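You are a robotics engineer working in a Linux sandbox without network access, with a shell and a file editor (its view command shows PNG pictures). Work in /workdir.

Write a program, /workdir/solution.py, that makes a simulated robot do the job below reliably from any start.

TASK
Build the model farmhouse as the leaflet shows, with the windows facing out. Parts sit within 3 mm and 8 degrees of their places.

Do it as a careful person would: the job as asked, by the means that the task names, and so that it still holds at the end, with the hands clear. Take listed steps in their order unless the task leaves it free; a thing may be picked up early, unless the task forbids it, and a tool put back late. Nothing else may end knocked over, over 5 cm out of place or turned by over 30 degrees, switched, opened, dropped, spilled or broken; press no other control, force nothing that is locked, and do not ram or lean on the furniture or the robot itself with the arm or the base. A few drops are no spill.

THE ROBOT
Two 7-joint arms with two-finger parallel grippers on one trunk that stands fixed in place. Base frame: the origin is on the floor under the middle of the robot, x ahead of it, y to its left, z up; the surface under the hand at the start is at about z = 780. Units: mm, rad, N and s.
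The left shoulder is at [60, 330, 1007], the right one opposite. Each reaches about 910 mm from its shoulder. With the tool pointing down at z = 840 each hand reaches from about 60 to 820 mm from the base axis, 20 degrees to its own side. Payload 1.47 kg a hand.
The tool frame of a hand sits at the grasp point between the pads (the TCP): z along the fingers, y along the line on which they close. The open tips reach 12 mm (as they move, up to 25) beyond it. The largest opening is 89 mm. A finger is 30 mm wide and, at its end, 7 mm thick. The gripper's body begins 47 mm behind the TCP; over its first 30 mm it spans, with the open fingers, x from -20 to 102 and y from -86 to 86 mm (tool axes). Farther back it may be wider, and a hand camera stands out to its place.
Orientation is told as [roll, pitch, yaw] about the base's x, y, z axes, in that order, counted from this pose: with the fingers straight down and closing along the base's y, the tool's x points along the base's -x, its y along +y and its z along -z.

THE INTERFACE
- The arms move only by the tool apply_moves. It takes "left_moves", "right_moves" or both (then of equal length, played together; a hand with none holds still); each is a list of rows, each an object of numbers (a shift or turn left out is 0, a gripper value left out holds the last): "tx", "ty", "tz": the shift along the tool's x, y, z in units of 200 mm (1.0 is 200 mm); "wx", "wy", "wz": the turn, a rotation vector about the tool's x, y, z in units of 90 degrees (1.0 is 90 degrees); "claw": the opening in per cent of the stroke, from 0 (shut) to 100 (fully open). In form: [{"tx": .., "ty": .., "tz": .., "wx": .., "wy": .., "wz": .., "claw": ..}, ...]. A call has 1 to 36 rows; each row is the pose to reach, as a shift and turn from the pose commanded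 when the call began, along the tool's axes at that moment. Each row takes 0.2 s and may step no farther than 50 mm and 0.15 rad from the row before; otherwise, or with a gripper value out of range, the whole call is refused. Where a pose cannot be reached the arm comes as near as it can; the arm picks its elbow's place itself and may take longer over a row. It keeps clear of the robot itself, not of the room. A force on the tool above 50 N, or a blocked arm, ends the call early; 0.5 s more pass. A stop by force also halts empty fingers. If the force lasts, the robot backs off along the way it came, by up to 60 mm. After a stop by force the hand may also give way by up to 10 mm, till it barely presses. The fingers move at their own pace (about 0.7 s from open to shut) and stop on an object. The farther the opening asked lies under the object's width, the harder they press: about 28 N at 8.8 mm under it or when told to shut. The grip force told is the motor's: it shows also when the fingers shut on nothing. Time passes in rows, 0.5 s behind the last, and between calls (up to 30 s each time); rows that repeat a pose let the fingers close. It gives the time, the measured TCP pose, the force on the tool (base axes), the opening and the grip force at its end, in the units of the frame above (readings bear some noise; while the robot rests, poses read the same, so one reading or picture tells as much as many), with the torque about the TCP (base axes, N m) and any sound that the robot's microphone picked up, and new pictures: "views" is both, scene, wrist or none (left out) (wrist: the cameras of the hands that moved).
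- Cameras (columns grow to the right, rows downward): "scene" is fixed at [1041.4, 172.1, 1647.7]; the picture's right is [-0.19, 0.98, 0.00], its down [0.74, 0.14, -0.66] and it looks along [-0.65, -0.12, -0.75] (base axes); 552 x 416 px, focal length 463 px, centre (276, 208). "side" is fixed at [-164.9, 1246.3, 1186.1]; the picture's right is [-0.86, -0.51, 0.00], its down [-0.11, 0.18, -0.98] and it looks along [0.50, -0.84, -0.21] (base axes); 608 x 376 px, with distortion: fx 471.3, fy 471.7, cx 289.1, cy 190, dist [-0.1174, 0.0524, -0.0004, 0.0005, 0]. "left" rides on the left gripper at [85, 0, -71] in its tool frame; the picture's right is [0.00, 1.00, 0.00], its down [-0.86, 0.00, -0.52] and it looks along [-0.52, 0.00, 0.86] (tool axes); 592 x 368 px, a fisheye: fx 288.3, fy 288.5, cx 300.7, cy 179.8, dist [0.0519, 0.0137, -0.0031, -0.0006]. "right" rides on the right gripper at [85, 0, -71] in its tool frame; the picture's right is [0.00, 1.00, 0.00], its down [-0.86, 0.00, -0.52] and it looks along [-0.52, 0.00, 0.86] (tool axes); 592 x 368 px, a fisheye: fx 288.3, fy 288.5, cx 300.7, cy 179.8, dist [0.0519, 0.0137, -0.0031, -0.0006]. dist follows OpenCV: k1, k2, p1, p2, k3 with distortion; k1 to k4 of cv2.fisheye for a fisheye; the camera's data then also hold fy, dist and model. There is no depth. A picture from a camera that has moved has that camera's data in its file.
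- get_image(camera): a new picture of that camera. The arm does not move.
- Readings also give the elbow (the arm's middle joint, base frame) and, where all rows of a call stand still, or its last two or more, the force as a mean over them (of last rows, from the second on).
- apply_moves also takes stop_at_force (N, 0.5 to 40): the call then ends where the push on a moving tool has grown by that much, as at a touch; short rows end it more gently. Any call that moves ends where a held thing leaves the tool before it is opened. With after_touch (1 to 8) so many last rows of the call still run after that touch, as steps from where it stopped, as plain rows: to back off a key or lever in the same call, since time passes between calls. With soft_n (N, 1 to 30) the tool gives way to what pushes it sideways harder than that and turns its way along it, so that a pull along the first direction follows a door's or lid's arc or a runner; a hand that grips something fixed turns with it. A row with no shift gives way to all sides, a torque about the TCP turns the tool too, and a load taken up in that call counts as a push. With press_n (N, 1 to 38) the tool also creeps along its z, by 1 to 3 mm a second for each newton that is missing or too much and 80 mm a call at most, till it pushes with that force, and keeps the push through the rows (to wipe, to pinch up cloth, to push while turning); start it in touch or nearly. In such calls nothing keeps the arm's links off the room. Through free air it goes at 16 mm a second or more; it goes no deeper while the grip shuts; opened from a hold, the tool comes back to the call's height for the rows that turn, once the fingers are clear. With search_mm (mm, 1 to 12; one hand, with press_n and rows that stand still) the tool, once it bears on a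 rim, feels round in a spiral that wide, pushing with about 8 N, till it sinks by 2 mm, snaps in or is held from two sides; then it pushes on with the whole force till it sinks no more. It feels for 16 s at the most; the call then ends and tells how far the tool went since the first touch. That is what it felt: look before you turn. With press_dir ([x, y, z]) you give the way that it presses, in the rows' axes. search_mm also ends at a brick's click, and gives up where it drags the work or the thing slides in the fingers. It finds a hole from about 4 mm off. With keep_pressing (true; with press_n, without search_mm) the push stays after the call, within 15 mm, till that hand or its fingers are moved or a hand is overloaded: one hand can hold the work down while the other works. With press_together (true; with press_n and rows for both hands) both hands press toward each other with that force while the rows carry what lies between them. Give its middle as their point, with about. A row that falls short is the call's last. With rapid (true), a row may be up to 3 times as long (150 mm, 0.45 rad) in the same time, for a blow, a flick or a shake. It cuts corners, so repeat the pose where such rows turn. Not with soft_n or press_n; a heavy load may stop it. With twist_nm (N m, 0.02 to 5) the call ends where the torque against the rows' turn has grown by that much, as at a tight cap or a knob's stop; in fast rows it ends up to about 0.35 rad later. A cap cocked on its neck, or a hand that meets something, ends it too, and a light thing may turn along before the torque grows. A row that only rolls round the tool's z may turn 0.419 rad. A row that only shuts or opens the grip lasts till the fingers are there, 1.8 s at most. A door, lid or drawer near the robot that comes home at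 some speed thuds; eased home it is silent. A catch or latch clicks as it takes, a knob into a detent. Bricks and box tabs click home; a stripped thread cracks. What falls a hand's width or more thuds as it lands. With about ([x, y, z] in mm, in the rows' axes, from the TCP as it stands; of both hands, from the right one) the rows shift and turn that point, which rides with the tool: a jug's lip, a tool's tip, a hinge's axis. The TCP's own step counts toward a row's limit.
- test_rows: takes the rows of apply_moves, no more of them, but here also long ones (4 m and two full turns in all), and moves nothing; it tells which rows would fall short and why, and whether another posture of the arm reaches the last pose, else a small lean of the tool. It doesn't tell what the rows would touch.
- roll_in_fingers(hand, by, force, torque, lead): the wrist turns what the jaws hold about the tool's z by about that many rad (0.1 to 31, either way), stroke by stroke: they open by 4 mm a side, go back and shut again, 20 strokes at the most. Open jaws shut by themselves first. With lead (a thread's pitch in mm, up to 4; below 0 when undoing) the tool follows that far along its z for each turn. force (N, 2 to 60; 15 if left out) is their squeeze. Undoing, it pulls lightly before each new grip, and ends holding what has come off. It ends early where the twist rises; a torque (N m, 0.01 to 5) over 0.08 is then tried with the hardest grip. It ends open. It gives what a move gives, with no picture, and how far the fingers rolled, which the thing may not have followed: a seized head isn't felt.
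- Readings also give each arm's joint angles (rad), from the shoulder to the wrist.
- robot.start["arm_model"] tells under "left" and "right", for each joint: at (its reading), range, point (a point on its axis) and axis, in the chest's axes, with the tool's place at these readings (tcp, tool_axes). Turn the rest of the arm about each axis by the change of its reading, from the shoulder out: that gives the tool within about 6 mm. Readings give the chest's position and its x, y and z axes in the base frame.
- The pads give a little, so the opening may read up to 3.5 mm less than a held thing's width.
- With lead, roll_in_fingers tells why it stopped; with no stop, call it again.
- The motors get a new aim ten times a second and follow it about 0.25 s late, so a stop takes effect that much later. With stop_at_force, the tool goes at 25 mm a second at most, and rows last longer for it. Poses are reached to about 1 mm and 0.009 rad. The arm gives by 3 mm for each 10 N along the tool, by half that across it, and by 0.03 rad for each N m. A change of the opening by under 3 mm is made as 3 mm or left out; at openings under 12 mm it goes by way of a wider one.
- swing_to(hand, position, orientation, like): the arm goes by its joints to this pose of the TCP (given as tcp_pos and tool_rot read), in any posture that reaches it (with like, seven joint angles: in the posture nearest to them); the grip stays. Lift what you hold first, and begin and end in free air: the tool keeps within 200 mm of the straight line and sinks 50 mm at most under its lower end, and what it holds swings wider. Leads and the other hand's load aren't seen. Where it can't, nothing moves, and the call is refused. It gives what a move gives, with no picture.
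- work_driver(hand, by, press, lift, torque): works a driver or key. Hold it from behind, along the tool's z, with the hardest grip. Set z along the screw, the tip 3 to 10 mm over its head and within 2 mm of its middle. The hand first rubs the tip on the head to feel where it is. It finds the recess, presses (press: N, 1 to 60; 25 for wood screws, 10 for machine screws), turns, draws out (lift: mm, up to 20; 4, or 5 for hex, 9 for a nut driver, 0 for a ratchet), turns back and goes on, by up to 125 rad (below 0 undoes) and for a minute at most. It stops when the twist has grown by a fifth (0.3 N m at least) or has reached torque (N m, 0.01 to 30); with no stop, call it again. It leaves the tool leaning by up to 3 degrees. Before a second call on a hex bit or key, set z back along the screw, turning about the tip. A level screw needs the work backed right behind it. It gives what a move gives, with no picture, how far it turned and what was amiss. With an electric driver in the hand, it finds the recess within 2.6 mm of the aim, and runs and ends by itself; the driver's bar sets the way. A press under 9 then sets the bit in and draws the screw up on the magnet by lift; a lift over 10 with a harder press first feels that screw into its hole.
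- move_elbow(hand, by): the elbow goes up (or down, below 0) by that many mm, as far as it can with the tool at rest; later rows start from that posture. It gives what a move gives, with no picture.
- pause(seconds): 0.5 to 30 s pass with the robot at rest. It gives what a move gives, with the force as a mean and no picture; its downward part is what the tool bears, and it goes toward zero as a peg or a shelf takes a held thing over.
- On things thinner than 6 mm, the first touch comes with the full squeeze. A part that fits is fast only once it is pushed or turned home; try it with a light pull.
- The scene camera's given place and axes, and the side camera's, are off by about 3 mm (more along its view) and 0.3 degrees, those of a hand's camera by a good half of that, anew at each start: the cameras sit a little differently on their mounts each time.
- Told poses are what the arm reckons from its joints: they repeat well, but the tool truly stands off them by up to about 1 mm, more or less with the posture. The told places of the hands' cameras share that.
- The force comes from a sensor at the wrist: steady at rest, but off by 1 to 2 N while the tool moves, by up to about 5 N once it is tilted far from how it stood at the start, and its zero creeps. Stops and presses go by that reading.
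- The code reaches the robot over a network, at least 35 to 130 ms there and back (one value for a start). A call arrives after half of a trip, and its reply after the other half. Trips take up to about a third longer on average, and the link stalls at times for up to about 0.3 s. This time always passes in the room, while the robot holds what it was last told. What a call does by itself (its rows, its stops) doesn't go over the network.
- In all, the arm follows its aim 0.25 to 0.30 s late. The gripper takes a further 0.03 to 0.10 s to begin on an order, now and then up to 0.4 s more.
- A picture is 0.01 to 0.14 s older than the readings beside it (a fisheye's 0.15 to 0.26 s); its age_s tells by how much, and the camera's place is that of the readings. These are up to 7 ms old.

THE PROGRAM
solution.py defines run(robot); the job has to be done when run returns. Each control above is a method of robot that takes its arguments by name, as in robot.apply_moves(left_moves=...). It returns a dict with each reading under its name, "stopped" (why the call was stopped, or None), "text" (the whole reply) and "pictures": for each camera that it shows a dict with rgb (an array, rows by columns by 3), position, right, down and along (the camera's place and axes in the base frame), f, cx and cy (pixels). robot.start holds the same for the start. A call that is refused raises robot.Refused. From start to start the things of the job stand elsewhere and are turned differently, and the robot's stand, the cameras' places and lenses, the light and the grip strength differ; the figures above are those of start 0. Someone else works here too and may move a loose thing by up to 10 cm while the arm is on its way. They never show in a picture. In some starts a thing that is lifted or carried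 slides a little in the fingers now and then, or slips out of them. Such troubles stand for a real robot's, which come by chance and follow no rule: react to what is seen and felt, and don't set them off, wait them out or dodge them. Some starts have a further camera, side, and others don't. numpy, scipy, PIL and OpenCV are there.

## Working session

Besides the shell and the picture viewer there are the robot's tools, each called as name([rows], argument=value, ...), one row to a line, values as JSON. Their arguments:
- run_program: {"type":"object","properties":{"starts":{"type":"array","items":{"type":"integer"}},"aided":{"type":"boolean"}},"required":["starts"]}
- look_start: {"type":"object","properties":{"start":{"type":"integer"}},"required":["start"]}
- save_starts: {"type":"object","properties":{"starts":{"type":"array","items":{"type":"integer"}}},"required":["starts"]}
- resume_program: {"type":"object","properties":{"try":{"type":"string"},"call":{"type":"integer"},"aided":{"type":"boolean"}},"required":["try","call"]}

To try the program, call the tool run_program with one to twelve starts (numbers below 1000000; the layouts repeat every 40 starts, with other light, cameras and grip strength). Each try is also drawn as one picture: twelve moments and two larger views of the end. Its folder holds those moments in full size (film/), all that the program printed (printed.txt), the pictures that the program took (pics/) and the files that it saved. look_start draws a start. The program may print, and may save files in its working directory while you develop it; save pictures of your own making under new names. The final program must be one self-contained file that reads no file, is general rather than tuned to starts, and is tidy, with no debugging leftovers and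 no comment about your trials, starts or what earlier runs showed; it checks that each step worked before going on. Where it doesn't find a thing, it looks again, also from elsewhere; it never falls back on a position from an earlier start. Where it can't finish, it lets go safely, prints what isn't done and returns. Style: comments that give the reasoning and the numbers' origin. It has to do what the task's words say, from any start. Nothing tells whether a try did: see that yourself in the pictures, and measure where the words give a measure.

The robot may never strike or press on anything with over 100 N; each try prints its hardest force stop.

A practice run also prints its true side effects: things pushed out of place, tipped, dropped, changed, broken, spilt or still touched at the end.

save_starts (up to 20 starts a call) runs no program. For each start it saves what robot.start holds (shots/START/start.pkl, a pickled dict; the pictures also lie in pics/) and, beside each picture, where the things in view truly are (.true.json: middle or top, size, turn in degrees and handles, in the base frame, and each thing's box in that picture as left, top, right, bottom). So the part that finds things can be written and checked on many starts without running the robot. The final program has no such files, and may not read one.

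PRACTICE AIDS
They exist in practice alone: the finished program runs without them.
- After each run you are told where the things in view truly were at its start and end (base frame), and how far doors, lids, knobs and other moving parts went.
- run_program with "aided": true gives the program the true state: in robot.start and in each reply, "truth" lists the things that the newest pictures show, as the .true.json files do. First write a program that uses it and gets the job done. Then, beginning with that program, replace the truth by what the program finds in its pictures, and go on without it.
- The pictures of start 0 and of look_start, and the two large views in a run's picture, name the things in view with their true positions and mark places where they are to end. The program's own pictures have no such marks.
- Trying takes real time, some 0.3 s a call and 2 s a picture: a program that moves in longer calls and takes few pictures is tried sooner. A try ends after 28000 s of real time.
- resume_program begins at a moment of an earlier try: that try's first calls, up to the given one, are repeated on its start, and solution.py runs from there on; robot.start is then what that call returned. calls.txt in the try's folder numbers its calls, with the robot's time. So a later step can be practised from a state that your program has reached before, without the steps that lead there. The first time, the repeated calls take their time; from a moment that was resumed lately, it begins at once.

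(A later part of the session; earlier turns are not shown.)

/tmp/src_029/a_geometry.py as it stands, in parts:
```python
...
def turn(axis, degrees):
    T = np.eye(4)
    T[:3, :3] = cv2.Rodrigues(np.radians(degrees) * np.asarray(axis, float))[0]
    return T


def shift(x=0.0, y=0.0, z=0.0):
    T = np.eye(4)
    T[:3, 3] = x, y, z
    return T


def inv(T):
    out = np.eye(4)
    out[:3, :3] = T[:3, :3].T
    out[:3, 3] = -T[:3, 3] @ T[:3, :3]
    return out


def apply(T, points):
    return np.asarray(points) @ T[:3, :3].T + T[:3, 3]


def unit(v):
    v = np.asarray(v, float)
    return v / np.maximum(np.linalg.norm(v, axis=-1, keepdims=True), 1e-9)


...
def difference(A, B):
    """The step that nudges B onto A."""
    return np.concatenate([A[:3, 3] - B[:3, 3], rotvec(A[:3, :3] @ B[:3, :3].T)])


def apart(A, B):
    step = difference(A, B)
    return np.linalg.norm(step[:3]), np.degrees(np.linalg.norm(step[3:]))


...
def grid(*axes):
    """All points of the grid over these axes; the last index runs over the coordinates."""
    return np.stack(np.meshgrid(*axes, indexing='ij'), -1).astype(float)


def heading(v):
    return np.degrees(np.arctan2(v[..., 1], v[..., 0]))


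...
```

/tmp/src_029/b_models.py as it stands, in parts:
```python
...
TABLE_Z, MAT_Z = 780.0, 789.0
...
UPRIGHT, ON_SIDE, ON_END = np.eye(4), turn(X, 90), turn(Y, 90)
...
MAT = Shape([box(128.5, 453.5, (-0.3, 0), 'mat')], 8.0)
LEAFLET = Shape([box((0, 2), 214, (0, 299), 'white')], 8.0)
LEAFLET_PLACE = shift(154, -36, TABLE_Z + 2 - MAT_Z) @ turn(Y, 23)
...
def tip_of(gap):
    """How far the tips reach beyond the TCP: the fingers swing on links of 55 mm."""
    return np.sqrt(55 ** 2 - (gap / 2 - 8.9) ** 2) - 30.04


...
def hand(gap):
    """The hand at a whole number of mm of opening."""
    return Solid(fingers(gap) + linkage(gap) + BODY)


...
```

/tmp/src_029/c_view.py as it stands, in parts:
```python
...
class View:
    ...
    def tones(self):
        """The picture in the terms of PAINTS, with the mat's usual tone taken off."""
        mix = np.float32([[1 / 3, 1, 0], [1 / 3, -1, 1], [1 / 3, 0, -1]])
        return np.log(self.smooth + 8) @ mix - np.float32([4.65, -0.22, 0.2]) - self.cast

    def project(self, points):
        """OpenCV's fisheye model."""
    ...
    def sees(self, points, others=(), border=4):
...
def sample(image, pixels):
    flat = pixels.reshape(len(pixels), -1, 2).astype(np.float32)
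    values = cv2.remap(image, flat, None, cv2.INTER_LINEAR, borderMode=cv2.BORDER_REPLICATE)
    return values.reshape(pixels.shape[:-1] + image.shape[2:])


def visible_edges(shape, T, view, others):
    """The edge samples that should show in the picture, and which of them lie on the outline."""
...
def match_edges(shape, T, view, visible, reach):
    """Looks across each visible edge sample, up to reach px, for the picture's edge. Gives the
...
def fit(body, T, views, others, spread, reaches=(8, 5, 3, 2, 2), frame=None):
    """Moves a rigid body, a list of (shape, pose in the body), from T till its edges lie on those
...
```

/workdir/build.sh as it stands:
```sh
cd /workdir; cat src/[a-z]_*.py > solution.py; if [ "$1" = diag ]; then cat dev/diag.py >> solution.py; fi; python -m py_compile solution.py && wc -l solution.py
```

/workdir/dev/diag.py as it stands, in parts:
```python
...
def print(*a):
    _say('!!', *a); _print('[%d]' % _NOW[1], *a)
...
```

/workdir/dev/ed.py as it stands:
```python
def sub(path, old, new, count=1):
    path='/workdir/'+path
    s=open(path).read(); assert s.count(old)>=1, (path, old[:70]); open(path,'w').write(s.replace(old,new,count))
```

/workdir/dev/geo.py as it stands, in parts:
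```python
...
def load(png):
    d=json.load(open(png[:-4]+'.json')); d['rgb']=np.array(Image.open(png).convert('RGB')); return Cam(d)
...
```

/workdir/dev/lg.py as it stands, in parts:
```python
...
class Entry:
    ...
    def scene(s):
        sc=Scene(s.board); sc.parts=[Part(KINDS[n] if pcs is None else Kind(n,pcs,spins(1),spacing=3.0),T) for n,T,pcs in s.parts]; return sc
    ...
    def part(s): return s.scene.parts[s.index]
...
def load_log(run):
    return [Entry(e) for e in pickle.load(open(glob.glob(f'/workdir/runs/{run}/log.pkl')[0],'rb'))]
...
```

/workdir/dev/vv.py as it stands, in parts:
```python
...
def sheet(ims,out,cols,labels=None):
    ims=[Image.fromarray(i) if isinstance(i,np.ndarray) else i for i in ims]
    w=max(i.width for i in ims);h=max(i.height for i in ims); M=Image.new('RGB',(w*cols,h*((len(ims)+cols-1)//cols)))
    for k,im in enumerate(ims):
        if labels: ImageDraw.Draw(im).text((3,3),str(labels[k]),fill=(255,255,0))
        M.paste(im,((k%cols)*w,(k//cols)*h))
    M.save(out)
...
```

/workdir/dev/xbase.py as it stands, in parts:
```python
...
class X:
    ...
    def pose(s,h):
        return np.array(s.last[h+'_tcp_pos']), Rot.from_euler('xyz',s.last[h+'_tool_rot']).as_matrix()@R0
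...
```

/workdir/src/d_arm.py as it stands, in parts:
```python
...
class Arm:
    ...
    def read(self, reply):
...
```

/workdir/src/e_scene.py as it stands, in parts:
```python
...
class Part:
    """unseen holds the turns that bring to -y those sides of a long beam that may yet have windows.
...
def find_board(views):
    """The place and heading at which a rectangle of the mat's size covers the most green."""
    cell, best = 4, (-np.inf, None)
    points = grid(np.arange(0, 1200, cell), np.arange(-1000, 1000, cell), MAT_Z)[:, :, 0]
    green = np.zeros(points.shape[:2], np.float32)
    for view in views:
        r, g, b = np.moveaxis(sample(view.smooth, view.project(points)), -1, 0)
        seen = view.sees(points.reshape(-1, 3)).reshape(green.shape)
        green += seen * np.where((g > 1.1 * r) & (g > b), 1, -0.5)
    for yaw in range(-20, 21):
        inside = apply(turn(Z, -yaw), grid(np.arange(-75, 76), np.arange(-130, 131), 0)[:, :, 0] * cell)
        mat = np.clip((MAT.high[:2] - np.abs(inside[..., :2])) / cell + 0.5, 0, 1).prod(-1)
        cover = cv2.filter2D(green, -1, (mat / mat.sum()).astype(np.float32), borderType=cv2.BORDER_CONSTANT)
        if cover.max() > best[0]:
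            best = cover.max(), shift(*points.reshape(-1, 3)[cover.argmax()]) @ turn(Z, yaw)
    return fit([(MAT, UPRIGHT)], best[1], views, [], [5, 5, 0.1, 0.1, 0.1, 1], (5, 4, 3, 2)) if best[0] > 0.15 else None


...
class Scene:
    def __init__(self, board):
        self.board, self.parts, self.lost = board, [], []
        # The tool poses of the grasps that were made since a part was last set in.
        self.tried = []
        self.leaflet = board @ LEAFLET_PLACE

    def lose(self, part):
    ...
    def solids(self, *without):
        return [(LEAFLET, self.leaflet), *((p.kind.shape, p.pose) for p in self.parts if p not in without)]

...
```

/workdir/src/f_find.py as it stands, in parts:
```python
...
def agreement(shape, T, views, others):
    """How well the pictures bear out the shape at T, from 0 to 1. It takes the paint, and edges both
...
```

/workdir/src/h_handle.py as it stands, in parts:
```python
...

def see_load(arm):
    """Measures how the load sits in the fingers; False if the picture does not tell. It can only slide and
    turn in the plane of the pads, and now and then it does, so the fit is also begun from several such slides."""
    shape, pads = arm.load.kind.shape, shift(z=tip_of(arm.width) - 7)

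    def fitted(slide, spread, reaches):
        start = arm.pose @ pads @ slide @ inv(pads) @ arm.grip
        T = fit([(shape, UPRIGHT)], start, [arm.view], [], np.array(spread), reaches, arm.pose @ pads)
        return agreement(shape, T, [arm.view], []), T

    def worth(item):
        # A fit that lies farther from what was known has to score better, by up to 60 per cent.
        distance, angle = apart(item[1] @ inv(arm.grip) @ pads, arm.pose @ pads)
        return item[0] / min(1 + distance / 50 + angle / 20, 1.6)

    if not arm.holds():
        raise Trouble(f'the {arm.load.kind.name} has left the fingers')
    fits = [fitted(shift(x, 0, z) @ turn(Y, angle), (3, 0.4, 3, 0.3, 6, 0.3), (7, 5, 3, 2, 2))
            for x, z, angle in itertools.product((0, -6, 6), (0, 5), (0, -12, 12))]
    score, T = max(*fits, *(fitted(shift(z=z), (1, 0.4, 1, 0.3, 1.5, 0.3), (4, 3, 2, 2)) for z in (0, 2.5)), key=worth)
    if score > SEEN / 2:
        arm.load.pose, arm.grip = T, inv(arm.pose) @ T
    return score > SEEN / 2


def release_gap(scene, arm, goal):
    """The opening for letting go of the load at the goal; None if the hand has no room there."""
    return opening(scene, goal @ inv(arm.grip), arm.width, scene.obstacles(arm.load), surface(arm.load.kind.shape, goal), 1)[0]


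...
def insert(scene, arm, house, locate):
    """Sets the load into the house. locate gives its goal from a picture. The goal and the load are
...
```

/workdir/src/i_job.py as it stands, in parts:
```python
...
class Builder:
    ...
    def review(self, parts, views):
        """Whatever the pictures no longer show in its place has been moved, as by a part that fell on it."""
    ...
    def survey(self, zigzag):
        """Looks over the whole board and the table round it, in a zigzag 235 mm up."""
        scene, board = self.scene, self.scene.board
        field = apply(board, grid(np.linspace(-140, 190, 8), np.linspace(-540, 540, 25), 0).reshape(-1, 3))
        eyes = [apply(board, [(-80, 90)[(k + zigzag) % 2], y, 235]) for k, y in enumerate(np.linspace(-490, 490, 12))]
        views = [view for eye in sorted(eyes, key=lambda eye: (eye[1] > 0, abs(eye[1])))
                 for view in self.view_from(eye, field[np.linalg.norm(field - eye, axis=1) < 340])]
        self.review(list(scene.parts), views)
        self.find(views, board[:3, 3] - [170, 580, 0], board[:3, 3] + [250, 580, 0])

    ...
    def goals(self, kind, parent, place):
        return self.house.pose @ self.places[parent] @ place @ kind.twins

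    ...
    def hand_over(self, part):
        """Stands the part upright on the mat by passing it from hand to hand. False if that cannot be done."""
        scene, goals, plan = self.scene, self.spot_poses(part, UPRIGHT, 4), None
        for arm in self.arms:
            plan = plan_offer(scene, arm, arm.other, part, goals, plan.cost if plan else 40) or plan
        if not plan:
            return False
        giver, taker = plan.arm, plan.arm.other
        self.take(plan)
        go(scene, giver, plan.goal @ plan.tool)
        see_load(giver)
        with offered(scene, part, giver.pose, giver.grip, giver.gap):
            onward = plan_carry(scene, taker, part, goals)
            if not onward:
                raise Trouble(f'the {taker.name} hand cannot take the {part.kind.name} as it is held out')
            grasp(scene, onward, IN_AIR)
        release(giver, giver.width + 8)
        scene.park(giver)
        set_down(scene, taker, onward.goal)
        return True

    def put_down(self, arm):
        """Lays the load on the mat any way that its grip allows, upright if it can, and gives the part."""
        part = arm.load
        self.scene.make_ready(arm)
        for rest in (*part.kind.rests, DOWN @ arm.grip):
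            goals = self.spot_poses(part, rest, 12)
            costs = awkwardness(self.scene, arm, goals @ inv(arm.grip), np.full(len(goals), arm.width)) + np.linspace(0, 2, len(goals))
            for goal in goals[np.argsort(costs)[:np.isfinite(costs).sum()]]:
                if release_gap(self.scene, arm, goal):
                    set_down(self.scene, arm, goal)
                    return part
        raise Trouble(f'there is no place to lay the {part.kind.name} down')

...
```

View /tmp/a.png

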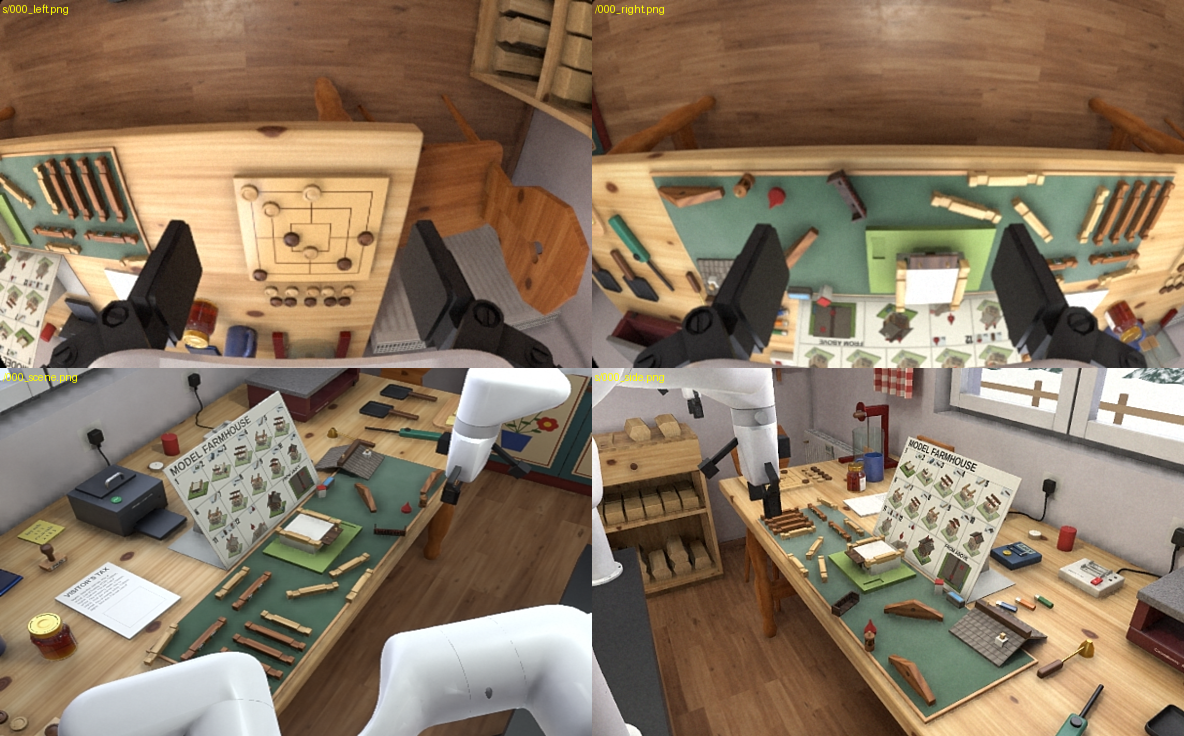

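```bash
cd /workdir && cat > dev/tboard.py <<'E'
import sys,os,json; sys.path.insert(0,'/workdir/dev')
from lg import *
def start_views(s):
    class R: start=pickle.load(open(f'/workdir/shots/{s}/start.pkl','rb'))
    return [Arm(R,h).view for h in('left','right')]
def sides(B,views):
    f=np.zeros(4); a=np.zeros(4)
    for v in views:
        vis=visible_edges(MAT,B,v,[])
        if len(vis[0]):
            _,_,off,w,wanted=match_edges(MAT,B,v,vis,2); e=MAT.edge[vis[0]]
            k=np.where(np.abs(e[:,1])>453,2+(e[:,1]>0),(e[:,0]>0)*1)
            f+=np.bincount(k,np.minimum(w/.7,wanted)*np.exp(-(off/1.4)**2),4); a+=np.bincount(k,wanted,4)
    return f,a
if __name__=='__main__':
    S=sorted(map(int,sys.argv[1:] or os.listdir('/workdir/shots')),key=lambda s:(s%40,s))
    for s in S:
        V=start_views(s); B=find_board(V)
        if B is None: print(s,None); continue
        f,a=sides(B,V); print(s,B[:2,3].round(),'%.1f'%heading(B[:3,0]),'near/far/right/left',' '.join('%d/%d'%x for x in zip(f,a)),flush=True)
E
python dev/tboard.py; python - <<'E'
import json; d=json.load(open('/workdir/shots/43/pics/000_scene.true.json')); print(type(d), [ (t.get('name')) for t in (d if isinstance(d,list) else d.get('things',[]))])
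E
```

```text
0 [416.  56.] 0.2 near/far/right/left 40/43 166/224 37/50 28/33
40 [416.  55.] 0.2 near/far/right/left 128/140 129/226 40/57 28/36
1 [ 414. -143.] 0.0 near/far/right/left 91/103 107/207 30/32 26/32
41 [ 415. -143.] -0.1 near/far/right/left 76/89 154/226 57/60 47/66
2 [ 419. -102.] 0.0 near/far/right/left 145/197 131/226 10/36 29/41
42 [ 419. -101.] -0.1 near/far/right/left 145/158 158/222 29/32 28/32
3 [667. -98.] 0.1 near/far/right/left 72/87 80/168 46/56 18/40
43 [ 670. -293.] 0.0 near/far/right/left 38/48 47/118 7/27 17/44
83 None
123 [669. -98.] 0.0 near/far/right/left 52/90 74/171 48/65 27/44
163 [ 669. -101.] 0.5 near/far/right/left 54/90 76/169 32/66 28/49
4 [411.   8.] 0.2 near/far/right/left 118/126 164/216 27/32 41/45
44 [411.   9.] 0.2 near/far/right/left 75/82 148/204 25/30 29/32
5 [469. -50.] 0.0 near/far/right/left 66/82 142/218 36/42 48/59
45 [469. -51.] 0.0 near/far/right/left 64/73 137/221 37/43 27/33
6 [410.  62.] 0.0 near/far/right/left 33/36 159/221 18/21 29/32
46 [412.  64.] 0.3 near/far/right/left 118/142 169/214 27/32 41/46
7 [469. -50.] 0.1 near/far/right/left 72/77 153/226 42/46 25/34
47 [470. -50.] -0.1 near/far/right/left 58/84 113/226 32/45 39/61
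8 [ 469. -151.] -0.1 near/far/right/left 110/118 147/207 25/33 45/65
48 [ 469. -150.] 0.1 near/far/right/left 95/101 162/226 26/37 44/65
9 [369.  50.] -0.0 near/far/right/left 23/31 158/210 14/24 35/46
49 [369.  50.] -0.1 near/far/right/left 34/43 164/218 22/32 26/34
10 [370.  50.] -0.1 near/far/right/left 91/111 169/224 28/33 26/32
50 [370.  50.] 0.0 near/far/right/left 15/18 138/167 23/24 11/14
11 [369. -50.] 0.1 near/far/right/left 1/2 192/206 26/28 21/24
51 [370. -50.] 0.2 near/far/right/left 0/0 155/199 27/28 19/25
12 [ 368. -100.] -0.1 near/far/right/left 0/0 170/199 28/29 20/23
52 [ 369. -100.] 0.2 near/far/right/left 11/12 164/198 30/31 8/19
13 [ 519. -150.] 0.0 near/far/right/left 72/100 123/211 31/34 35/51
53 [ 519. -150.] 0.1 near/far/right/left 65/72 107/190 31/33 33/51
14 [417. -51.] -0.3 near/far/right/left 52/81 164/226 25/33 42/59
54 [420. -59.] -0.0 near/far/right/left 51/55 138/217 3/33 24/63
15 [369.   0.] -0.1 near/far/right/left 101/125 164/226 28/45 32/36
55 [368.   0.] -0.0 near/far/right/left 28/37 111/218 26/32 24/27
16 [469.  50.] 0.0 near/far/right/left 72/85 156/226 54/66 26/44
56 [467.  50.] -0.3 near/far/right/left 68/98 132/218 29/32 25/48
17 [517. -99.] -0.6 near/far/right/left 48/80 122/208 33/48 24/45
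18 [369. -98.] 0.1 near/far/right/left 81/105 137/223 19/32 37/51
19 [511. -80.] -0.8 near/far/right/left 63/85 143/204 39/47 29/66
20 [ 360. -149.] 0.5 near/far/right/left 125/137 167/226 24/34 38/61
21 [ 517. -100.] -0.6 near/far/right/left 52/84 120/197 29/43 50/66
22 [ 470. -101.] -0.1 near/far/right/left 140/182 177/214 31/32 35/42
23 [ 420. -100.] 0.0 near/far/right/left 144/156 171/226 39/42 32/39
24 [369.  -1.] 0.1 near/far/right/left 0/0 176/204 13/25 20/23
25 [469.  50.] 0.1 near/far/right/left 102/109 145/192 24/33 34/42
26 [ 369. -101.] 0.0 near/far/right/left 2/3 147/201 26/31 20/23
27 [369.  50.] -0.1 near/far/right/left 17/18 185/215 26/32 23/26
28 [368.  50.] -0.0 near/far/right/left 48/53 158/204 31/33 32/56
29 [468.  49.] 0.0 near/far/right/left 72/84 122/226 55/64 25/40
<class 'dict'> ['farmhouse base', 'model balcony', 'model water trough', 'long beam', 'long beam', 'short beam', 'short beam', 'window beam', 'window beam', 'short beam', 'short beam', 'long beam', 'long beam', 'short beam', 'short beam', 'model gable']
```

```bash
cd /workdir && rm -f /tmp/a.png; cat > /tmp/v.py <<'E'
import sys; sys.path.insert(0,'/workdir/dev')
from tboard import *
ims=[];lab=[]
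for s in (43,83,19,54,20,17):
    V=start_views(s); points=grid(np.arange(200,900,4),np.arange(-800,800,4),MAT_Z)[:,:,0]
    for v in V:
        c=sample(v.smooth,v.project(points)); seen=v.sees(points.reshape(-1,3)).reshape(c.shape[:2]); r,g,b=np.moveaxis(c,-1,0)
        ims.append(Image.fromarray((c*seen[...,None]).astype(np.uint8))); lab.append(str(s))
    m=np.zeros(c.shape,np.uint8)
    for k,v in enumerate(V):
        c=sample(v.smooth,v.project(points)); seen=v.sees(points.reshape(-1,3)).reshape(c.shape[:2]); r,g,b=np.moveaxis(c,-1,0)
        m[...,k]=seen*np.where((g>1.1*r)&(g>b),255,70)
    ims.append(Image.fromarray(m)); lab.append('')
sheet(ims,'/tmp/a.png',3,lab)
E
python /tmp/v.py
```

```text
(no output)
```

View /tmp/a.png

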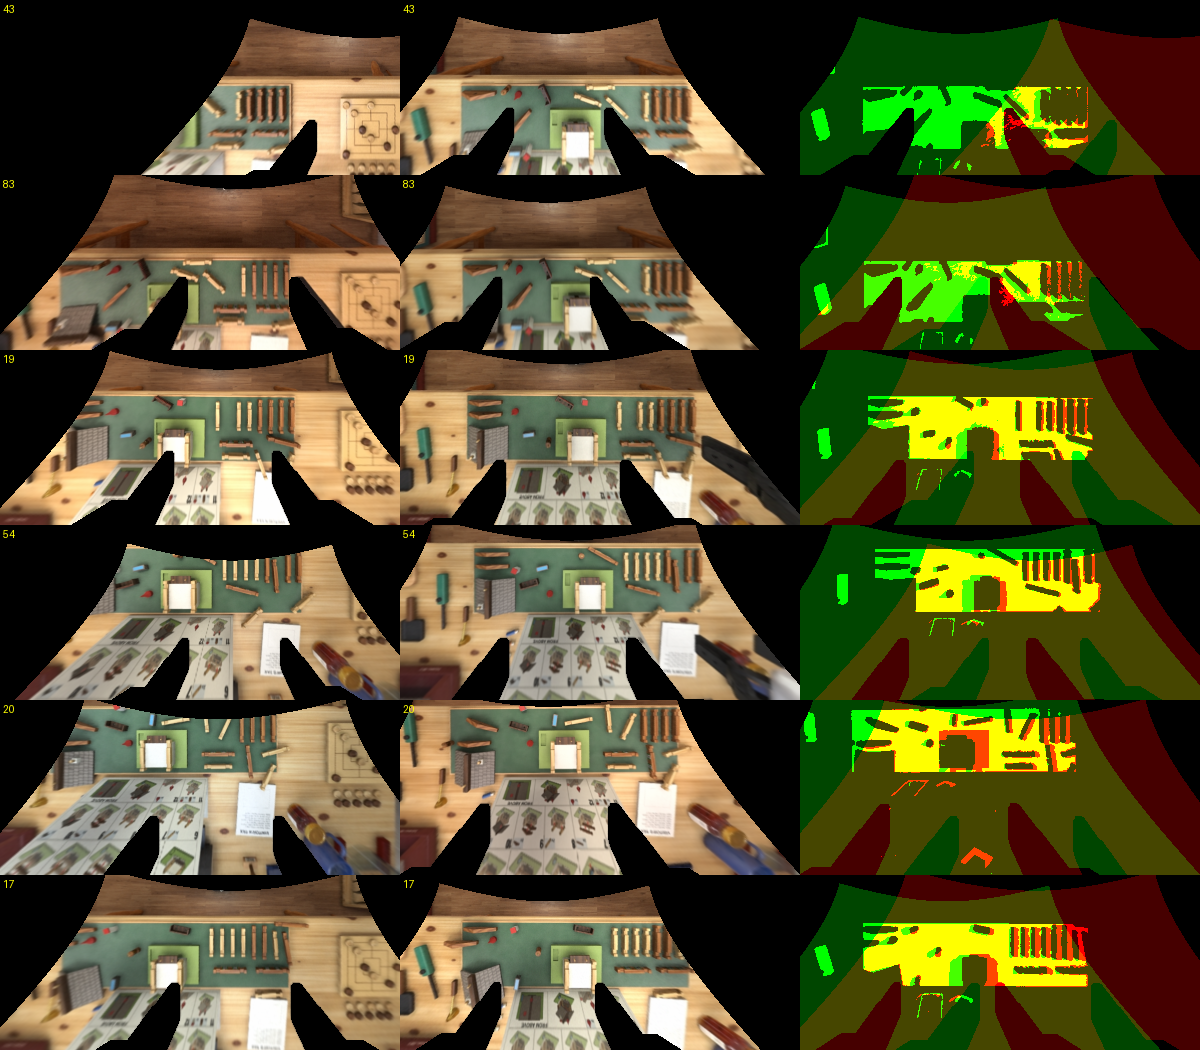

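```bash
cd /workdir && cat > /tmp/e.py <<'E'
import sys; sys.path.insert(0,'/workdir/dev')
from ed import sub
sub('src/e_scene.py', """    green = np.zeros(points.shape[:2], np.float32)
    for view in views:
        r, g, b = np.moveaxis(sample(view.smooth, view.project(points)), -1, 0)
        seen = view.sees(points.reshape(-1, 3)).reshape(green.shape)
        green += seen * np.where((g > 1.1 * r) & (g > b), 1, -0.5)
""", """    seen, mat = np.zeros((2, *points.shape[:2]), bool)
    for view in views:
        # Whatever the camera's cast, the mat is the greenest large thing, and greener than white by 0.23.
        limit = min(np.percentile(view.tones[..., 1], 2), 0.2) + 0.12
        shown = view.sees(points.reshape(-1, 3)).reshape(seen.shape)
        seen |= shown
        mat |= shown & (sample(view.tones, view.project(points))[..., 1] < limit)
    # Parts hide up to two thirds of the mat, so what is not green counts little against it.
    green = np.float32(mat - 0.1 * seen)
""")
sub('src/e_scene.py', """        mat = np.clip((MAT.high[:2] - np.abs(inside[..., :2])) / cell + 0.5, 0, 1).prod(-1)
        cover = cv2.filter2D(green, -1, (mat / mat.sum()).astype(np.float32), borderType=cv2.BORDER_CONSTANT)
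""", """        kernel = np.clip((MAT.high[:2] - np.abs(inside[..., :2])) / cell + 0.5, 0, 1).prod(-1)
        cover = cv2.filter2D(green, -1, np.float32(kernel / kernel.sum()), borderType=cv2.BORDER_CONSTANT)
""")
E
python /tmp/e.py; sed -i 's/^    return fit(\[(MAT, UPRIGHT)\], best\[1\]/    global _BEST; _BEST=best\n&/' src/e_scene.py; sed -i "s/print(s,B\[:2,3\].round()/import lib; print(s,'%.2f'%lib._BEST[0],lib._BEST[1][:2,3],'%.0f'%heading(lib._BEST[1][:3,0]),B[:2,3].round()/" dev/tboard.py; python dev/tboard.py
```

```text
0 0.53 [416.  56.] 0 [416.  56.] 0.2 near/far/right/left 40/43 166/224 37/50 28/33
40 0.53 [416.  52.] 0 [416.  55.] 0.3 near/far/right/left 127/140 128/226 39/57 29/36
1 0.49 [ 412. -140.] -1 [ 413. -142.] -0.5 near/far/right/left 51/102 96/206 26/32 28/33
41 0.53 [ 416. -144.] 0 [ 415. -143.] -0.1 near/far/right/left 76/89 155/226 57/60 46/66
2 0.54 [ 420. -104.] 0 [ 420. -102.] 0.1 near/far/right/left 152/197 131/226 11/36 29/41
42 0.55 [ 420. -100.] 0 [ 419. -101.] -0.1 near/far/right/left 145/158 158/222 29/32 28/32
3 0.55 [668. -96.] 0 [667. -99.] 0.1 near/far/right/left 72/87 80/168 46/56 18/40
43 0.51 [668. -96.] 0 [ 670. -101.] -0.1 near/far/right/left 52/59 79/138 30/33 25/45
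83 0.56 [ 668. -100.] 0 [668. -98.] 0.0 near/far/right/left 65/88 59/167 34/59 38/61
123 0.57 [ 668. -100.] 0 [669. -98.] 0.0 near/far/right/left 51/90 75/171 48/65 27/44
163 0.56 [ 668. -104.] 0 [ 669. -101.] 0.2 near/far/right/left 70/90 79/172 32/66 27/49
4 0.55 [412.   8.] 0 [411.   8.] 0.2 near/far/right/left 118/126 164/216 27/32 41/45
44 0.56 [412.  12.] 1 [411.   9.] 0.3 near/far/right/left 75/82 148/204 25/30 29/32
5 0.57 [468. -48.] 0 [469. -50.] 0.0 near/far/right/left 66/82 142/218 36/42 48/59
45 0.55 [468. -52.] 0 [469. -51.] 0.0 near/far/right/left 64/73 137/221 37/43 27/33
6 0.46 [412.  60.] 0 [411.  62.] 0.2 near/far/right/left 28/36 167/221 18/21 28/32
46 0.54 [412.  64.] 0 [412.  64.] 0.3 near/far/right/left 118/142 169/214 27/32 41/46
7 0.53 [468. -52.] 0 [469. -50.] 0.1 near/far/right/left 72/77 153/226 42/46 25/34
47 0.56 [468. -52.] 0 [470. -50.] -0.1 near/far/right/left 58/84 113/226 33/45 39/61
8 0.54 [ 468. -148.] 0 [ 469. -151.] -0.1 near/far/right/left 110/118 147/207 24/33 46/65
48 0.52 [ 468. -152.] 0 [ 469. -150.] 0.1 near/far/right/left 95/101 162/226 26/37 44/65
9 0.48 [368.  48.] 0 [369.  50.] -0.0 near/far/right/left 23/31 160/210 14/24 35/46
49 0.53 [368.  52.] 0 [369.  50.] -0.0 near/far/right/left 34/43 165/218 22/32 26/34
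10 0.51 [368.  52.] 0 [370.  50.] -0.1 near/far/right/left 91/111 169/224 28/33 26/32
50 0.36 [372.  52.] 0 [370.  50.] 0.0 near/far/right/left 15/18 138/167 23/24 11/14
11 0.39 [368. -48.] 0 [369. -50.] 0.1 near/far/right/left 1/2 192/206 26/28 21/24
51 0.38 [368. -52.] 0 [370. -51.] 0.2 near/far/right/left 0/0 154/199 27/28 19/24
12 0.37 [ 368. -100.] 0 [ 368. -100.] -0.1 near/far/right/left 0/0 171/199 28/29 20/23
52 0.39 [ 368. -100.] 0 [ 369. -101.] 0.2 near/far/right/left 11/12 164/198 28/31 11/19
13 0.56 [ 520. -148.] 0 [ 519. -150.] 0.0 near/far/right/left 72/101 124/211 31/34 36/51
53 0.54 [ 516. -148.] 0 [ 519. -150.] 0.1 near/far/right/left 65/72 107/190 31/33 33/51
14 0.51 [416. -52.] 0 [418. -51.] -0.1 near/far/right/left 71/81 161/226 29/34 38/58
54 0.48 [420. -52.] 0 [420. -51.] -0.0 near/far/right/left 51/55 139/218 30/33 30/63
15 0.52 [368.   0.] 0 [369.   0.] -0.1 near/far/right/left 101/125 164/226 28/45 32/36
55 0.49 [368.   4.] 0 [368.   0.] -0.0 near/far/right/left 28/37 111/218 26/32 24/27
16 0.52 [468.  48.] 0 [469.  50.] 0.0 near/far/right/left 72/85 157/226 53/66 27/44
56 0.51 [468.  44.] 0 [469.  50.] -0.0 near/far/right/left 91/101 134/218 31/32 26/48
17 0.59 [ 516. -100.] 0 [ 518. -100.] -0.2 near/far/right/left 71/80 128/208 32/49 26/45
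18 0.54 [ 368. -100.] 0 [369. -98.] 0.1 near/far/right/left 81/105 136/223 19/32 38/51
19 0.51 [512. -80.] -1 [512. -79.] -0.6 near/far/right/left 79/85 140/207 39/47 38/66
20 0.51 [ 360. -148.] 0 [ 360. -149.] 0.5 near/far/right/left 125/137 168/226 25/34 37/61
21 0.54 [ 520. -100.] 0 [ 519. -100.] -0.2 near/far/right/left 73/84 118/197 35/44 50/66
22 0.52 [ 468. -100.] 0 [ 470. -101.] -0.1 near/far/right/left 140/182 177/214 31/32 35/42
23 0.48 [ 420. -100.] 0 [ 420. -100.] 0.0 near/far/right/left 144/156 171/226 39/42 32/39
24 0.38 [368.   0.] 0 [369.  -1.] 0.1 near/far/right/left 0/0 176/204 13/25 20/23
25 0.60 [468.  52.] 0 [469.  50.] 0.1 near/far/right/left 102/109 145/192 24/33 34/42
26 0.45 [ 368. -100.] 0 [ 369. -101.] 0.1 near/far/right/left 2/3 146/201 26/31 20/23
27 0.47 [368.  52.] 0 [369.  50.] -0.1 near/far/right/left 17/18 185/215 26/32 23/26
28 0.49 [368.  52.] 0 [368.  50.] -0.0 near/far/right/left 48/53 158/204 31/33 32/56
29 0.49 [468.  48.] 0 [468.  49.] 0.0 near/far/right/left 72/84 122/226 55/64 25/40
```

```bash
cd /workdir && sed -i '/global _BEST/d' src/e_scene.py && sed -i "s/import lib; print(s,'%.2f'%lib._BEST\[0\],lib._BEST\[1\]\[:2,3\],'%.0f'%heading(lib._BEST\[1\]\[:3,0\]),/print(s,/" dev/tboard.py && cp src/h_handle.py /tmp/h_old.py && cat > /tmp/e.py <<'E'
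import sys; sys.path.insert(0,'/workdir/dev')
from ed import sub
sub('src/e_scene.py', """    return fit([(MAT, UPRIGHT)], best[1], views, [], [5, 5, 0.1, 0.1, 0.1, 1], (5, 4, 3, 2)) if best[0] > 0.15 else None
""", """    return fit_board(best[1], views) if best[0] > 0.25 else None


def fit_board(T, views, others=()):
    return fit([(MAT, UPRIGHT)], T, views, others, [5, 5, 0.1, 0.1, 0.1, 1], (5, 4, 3, 2))
""")
sub('src/e_scene.py', """        self.leaflet = board @ LEAFLET_PLACE
""", "")
sub('src/e_scene.py', "(LEAFLET, self.leaflet)", "(LEAFLET, self.board @ LEAFLET_PLACE)")
sub('src/i_job.py', """        self.review(list(scene.parts), views)
""", """        scene.board = fit_board(board, views, scene.solids())
        self.review(list(scene.parts), views)
""")
sub('src/h_handle.py', """    fits = [fitted(shift(x, 0, z) @ turn(Y, angle), (3, 0.4, 3, 0.3, 6, 0.3), (7, 5, 3, 2, 2))
            for x, z, angle in itertools.product((0, -6, 6), (0, 5), (0, -12, 12))]
""", """    # It may have slid toward the tips by as much as the pads reach over it.
    x, _, z = apply(arm.grip, shape.face).T
    depth = tip_of(arm.width) - z[np.abs(x) < 15].min(initial=tip_of(arm.width) - 8)
    fits = [fitted(shift(x, 0, z) @ turn(Y, angle), (3, 0.4, 3, 0.3, 6, 0.3), (7, 5, 3, 2, 2))
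            for x, z, angle in itertools.product((0, -6, 6), np.arange(0, depth - 2, 5), (0, -12, 12))]
""")
sub('src/i_job.py', """+ np.linspace(0, 2, len(goals))
""", """+ np.linspace(0, 2, len(goals))
            # If it has just failed to go down where it is, something may lie there.
            costs += 5 * (np.linalg.norm((goals[:, :3, 3] - part.middle)[:, :2], axis=1) < 60)
""")
E
python /tmp/e.py; grep -n 'leaflet' src/*.py dev/*.py | grep -v '#' | head; cat > /tmp/t.py <<'E'
import sys; sys.path.insert(0,'/workdir/dev')
import lib
from lg import *
import types
src=open('/tmp/h_old.py').read(); d=dict(vars(lib)); exec(src[src.index('def see_load'):src.index('def release_gap')],d); old=d['see_load']
def arm_of(e):
    p=Part(e.part.kind,e.part.pose); a=types.SimpleNamespace(load=p,pose=e.tool,grip=inv(e.tool)@p.pose,view=e.view,width=min((w for _,w,_ in p.kind.pinches),key=lambda w:abs(w-e.hand[0][0])),holds=lambda:True); return a
for run in sys.argv[1:]:
    L=load_log(run); call=[e.call for e in L if e.what=='find'][0]; E=[e for e in L if e.what=='find' and e.call==call]
    B=fit_board(E[0].board,[e.view for e in E],E[0].scene.solids()); print(run,'board',E[0].board[:2,3].round(1),'%.2f'%heading(E[0].board[:3,0]),'->',B[:2,3].round(1),'%.2f'%heading(B[:3,0]))
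    n=0; t=time.process_time()
    for e in L:
        if e.what=='load' and e.index is not None:
            a,b=arm_of(e),arm_of(e); old(a); see_load(b); n+=1; sh=a.load.kind.shape; M=shift(*sh.middle)
            sa,sb=(agreement(sh,x.load.pose,[e.view],[]) for x in (a,b))
            if apart(a.grip@M,b.grip@M)[0]>0.5 or sb<0.2: print('  ',e.call,e.name,'%.2f -> %.2f'%(sa,sb),difference(b.grip@M,a.grip@M)[:3].round(1),'%.0f'%apart(a.grip,b.grip)[1])
            del e.view
    print('  ',n,'loads %.0fs'%(time.process_time()-t),flush=True)
E
(python /tmp/t.py 031_start45 031_start40 031_start41 031_start42 027_start22 027_start27 > /tmp/o1.txt &  python /tmp/t.py 031_start44 031_start47 031_start48 027_start19 028_start13 028_start6 > /tmp/o2.txt; wait); cat /tmp/o1.txt /tmp/o2.txt
```

```text
031_start45 board [469.4 -51.4] 0.01 -> [470.  -49.8] -0.02
   309 long beam 0.42 -> 0.45 [-1.4 -0.   1. ] 0
   411 gable 0.16 -> 0.39 [-6.4  0.7 27.4] 1
   414 gable 0.18 -> 0.43 [-6.4  0.5 27.8] 1
   417 gable 0.26 -> 0.43 [-4.1  0.6 25.6] 8
   421 gable 0.22 -> 0.47 [-2.   0.7 19.5] 15
   462 gable 0.17 -> 0.17 [0. 0. 0.] 0
   47 loads 35s
031_start40 board [416.3  55.5] 0.25 -> [416.6  54.6] 0.20
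   397 turret 0.17 -> 0.17 [0. 0. 0.] 0
   398 turret 0.15 -> 0.15 [0. 0. 0.] 0
   40 loads 29s
031_start41 board [ 414.9 -143.5] -0.11 -> [ 415.4 -142. ] -0.08
   42 loads 28s
031_start42 board [ 419.3 -100.6] -0.07 -> [419.8 -99.7] 0.01
   114 short beam 0.52 -> 0.52 [-0.3 -0.   0.5] 0
   429 turret 0.20 -> 0.20 [0. 0. 0.] 0
   430 turret 0.20 -> 0.20 [0. 0. 0.] 0
   42 loads 27s
027_start22 board [ 469.6 -100.6] -0.05 -> [ 470.3 -100.1] 0.06
   237 window beam 0.36 -> 0.40 [ 0.4 -0.   1.5] 1
   42 loads 27s
027_start27 board [369.   49.9] -0.07 -> [370.   50.1] -0.02
   219 short beam 0.46 -> 0.46 [-0.7  0.   0.8] 1
   468 turret 0.24 -> 0.24 [-0.4 -0.   0.4] 0
   43 loads 26s
031_start44 board [411.    9.4] 0.25 -> [411.7   8.9] 0.25
   505 turret 0.26 -> 0.26 [-0.6 -0.   0.5] 0
   42 loads 30s
031_start47 board [469.6 -50.3] -0.10 -> [470.2 -50.2] -0.10
   429 turret 0.31 -> 0.31 [-0.4 -0.   0.4] 0
   42 loads 30s
031_start48 board [ 468.6 -150.5] 0.06 -> [ 470.5 -150.5] 0.02
   42 loads 28s
027_start19 board [511.2 -80.3] -0.75 -> [513.3 -78.4] -0.53
   270 long beam 0.50 -> 0.51 [-1.2  0.   1.3] 1
   40 loads 26s
028_start13 board [ 519.3 -149.9] 0.05 -> [ 519.7 -149.5] -0.05
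   40 loads 25s
028_start6 board [410.3  62.5] 0.04 -> [412.1  63.1] 0.28
   185 window beam 0.34 -> 0.43 [0.5 0.  2.9] 3
   402 gable 0.19 -> 0.19 [0. 0. 0.] 0
   457 turret 0.20 -> 0.20 [0. 0. 0.] 0
   458 turret 0.19 -> 0.19 [0. 0. 0.] 0
   44 loads 27s
```

```bash
cd /workdir && cat > /tmp/e.py <<'E'
import sys; sys.path.insert(0,'/workdir/dev')
from ed import sub
sub('src/h_handle.py', """    # It may have slid toward the tips by as much as the pads reach over it.
    x, _, z = apply(arm.grip, shape.face).T
    depth = tip_of(arm.width) - z[np.abs(x) < 15].min(initial=tip_of(arm.width) - 8)
    fits = [fitted(shift(x, 0, z) @ turn(Y, angle), (3, 0.4, 3, 0.3, 6, 0.3), (7, 5, 3, 2, 2))
            for x, z, angle in itertools.product((0, -6, 6), np.arange(0, depth - 2, 5), (0, -12, 12))]
""", """    # It slides mostly downward, by as much as the pads reach over it.
    x, _, z = apply(arm.grip, shape.face).T
    depth, down = tip_of(arm.width) - z[np.abs(x) < 15].min(initial=tip_of(arm.width) - 8), -unit(arm.pose[2, :3] * [1, 0, 1])
    fits = [fitted(shift(*aside * X + drop * down) @ turn(Y, angle), (3, 0.4, 3, 0.3, 6, 0.3), (7, 5, 3, 2, 2))
            for aside, drop, angle in itertools.product((0, -6, 6), np.arange(0, (depth - 2) / max(down[2], 0.5), 5), (0, -12, 12))]
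""")
E
python /tmp/e.py; (python /tmp/t.py 031_start45 031_start43 027_start22 027_start23 027_start27 > /tmp/o1.txt &  python /tmp/t.py 031_start44 026_start10 026_start11 027_start19 027_start25 028_start6 > /tmp/o2.txt; wait); cat /tmp/o1.txt /tmp/o2.txt; bash build.sh diag
```

```text
031_start45 board [469.4 -51.4] 0.01 -> [470.  -49.8] -0.02
   42 trough 0.38 -> 0.37 [ 0.5 -0.  -0.5] 0
   309 long beam 0.42 -> 0.45 [-1.4 -0.   1.1] 0
   411 gable 0.16 -> 0.39 [-6.4  0.7 27.4] 1
   414 gable 0.18 -> 0.43 [-6.4  0.5 27.8] 1
   417 gable 0.26 -> 0.43 [-4.2  0.6 25.8] 8
   421 gable 0.22 -> 0.47 [-1.9  0.6 19.4] 15
   462 gable 0.17 -> 0.17 [0. 0. 0.] 0
   47 loads 30s
031_start43 board [ 669.7 -292.7] 0.02 -> [ 670.  -290.8] -0.13
   520 short beam 0.26 -> 0.26 [-0.3 -0.   0.5] 1
   36 loads 19s
027_start22 board [ 469.6 -100.6] -0.05 -> [ 470.3 -100.1] 0.06
   237 window beam 0.36 -> 0.40 [ 0.4 -0.   1.6] 1
   490 chimney 0.42 -> 0.41 [ 0.5  0.  -0.5] 0
   42 loads 26s
027_start23 board [419.8 -99.8] 0.03 -> [420.3 -99.7] 0.05
   41 loads 24s
027_start27 board [369.   49.9] -0.07 -> [370.   50.1] -0.02
   219 short beam 0.46 -> 0.46 [-0.7  0.   0.8] 1
   468 turret 0.24 -> 0.24 [-0.4 -0.   0.5] 0
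   43 loads 26s
031_start44 board [411.    9.4] 0.25 -> [411.7   8.9] 0.25
   186 short beam 0.55 -> 0.56 [-0.3  0.   0.5] 0
   505 turret 0.26 -> 0.26 [-0.6 -0.   0.5] 0
   42 loads 26s
026_start10 board [369.6  49.5] -0.12 -> [369.9  50.5] -0.12
   41 loads 25s
026_start11 board [369.1 -50.3] 0.06 -> [370.  -49.9] 0.01
   42 loads 25s
027_start19 board [511.2 -80.3] -0.75 -> [513.3 -78.4] -0.53
   270 long beam 0.50 -> 0.51 [-1.2  0.   1.3] 1
   40 loads 25s
027_start25 board [468.9  50.3] 0.07 -> [470.   50.1] 0.01
   42 loads 26s
028_start6 board [410.3  62.5] 0.04 -> [412.1  63.1] 0.28
   185 window beam 0.34 -> 0.43 [0.5 0.  2.9] 3
   402 gable 0.19 -> 0.19 [0. 0. 0.] 0
   457 turret 0.20 -> 0.20 [0. 0. 0.] 0
   458 turret 0.19 -> 0.19 [ 0.  0. -0.] 0
   44 loads 28s
2173 solution.py
```

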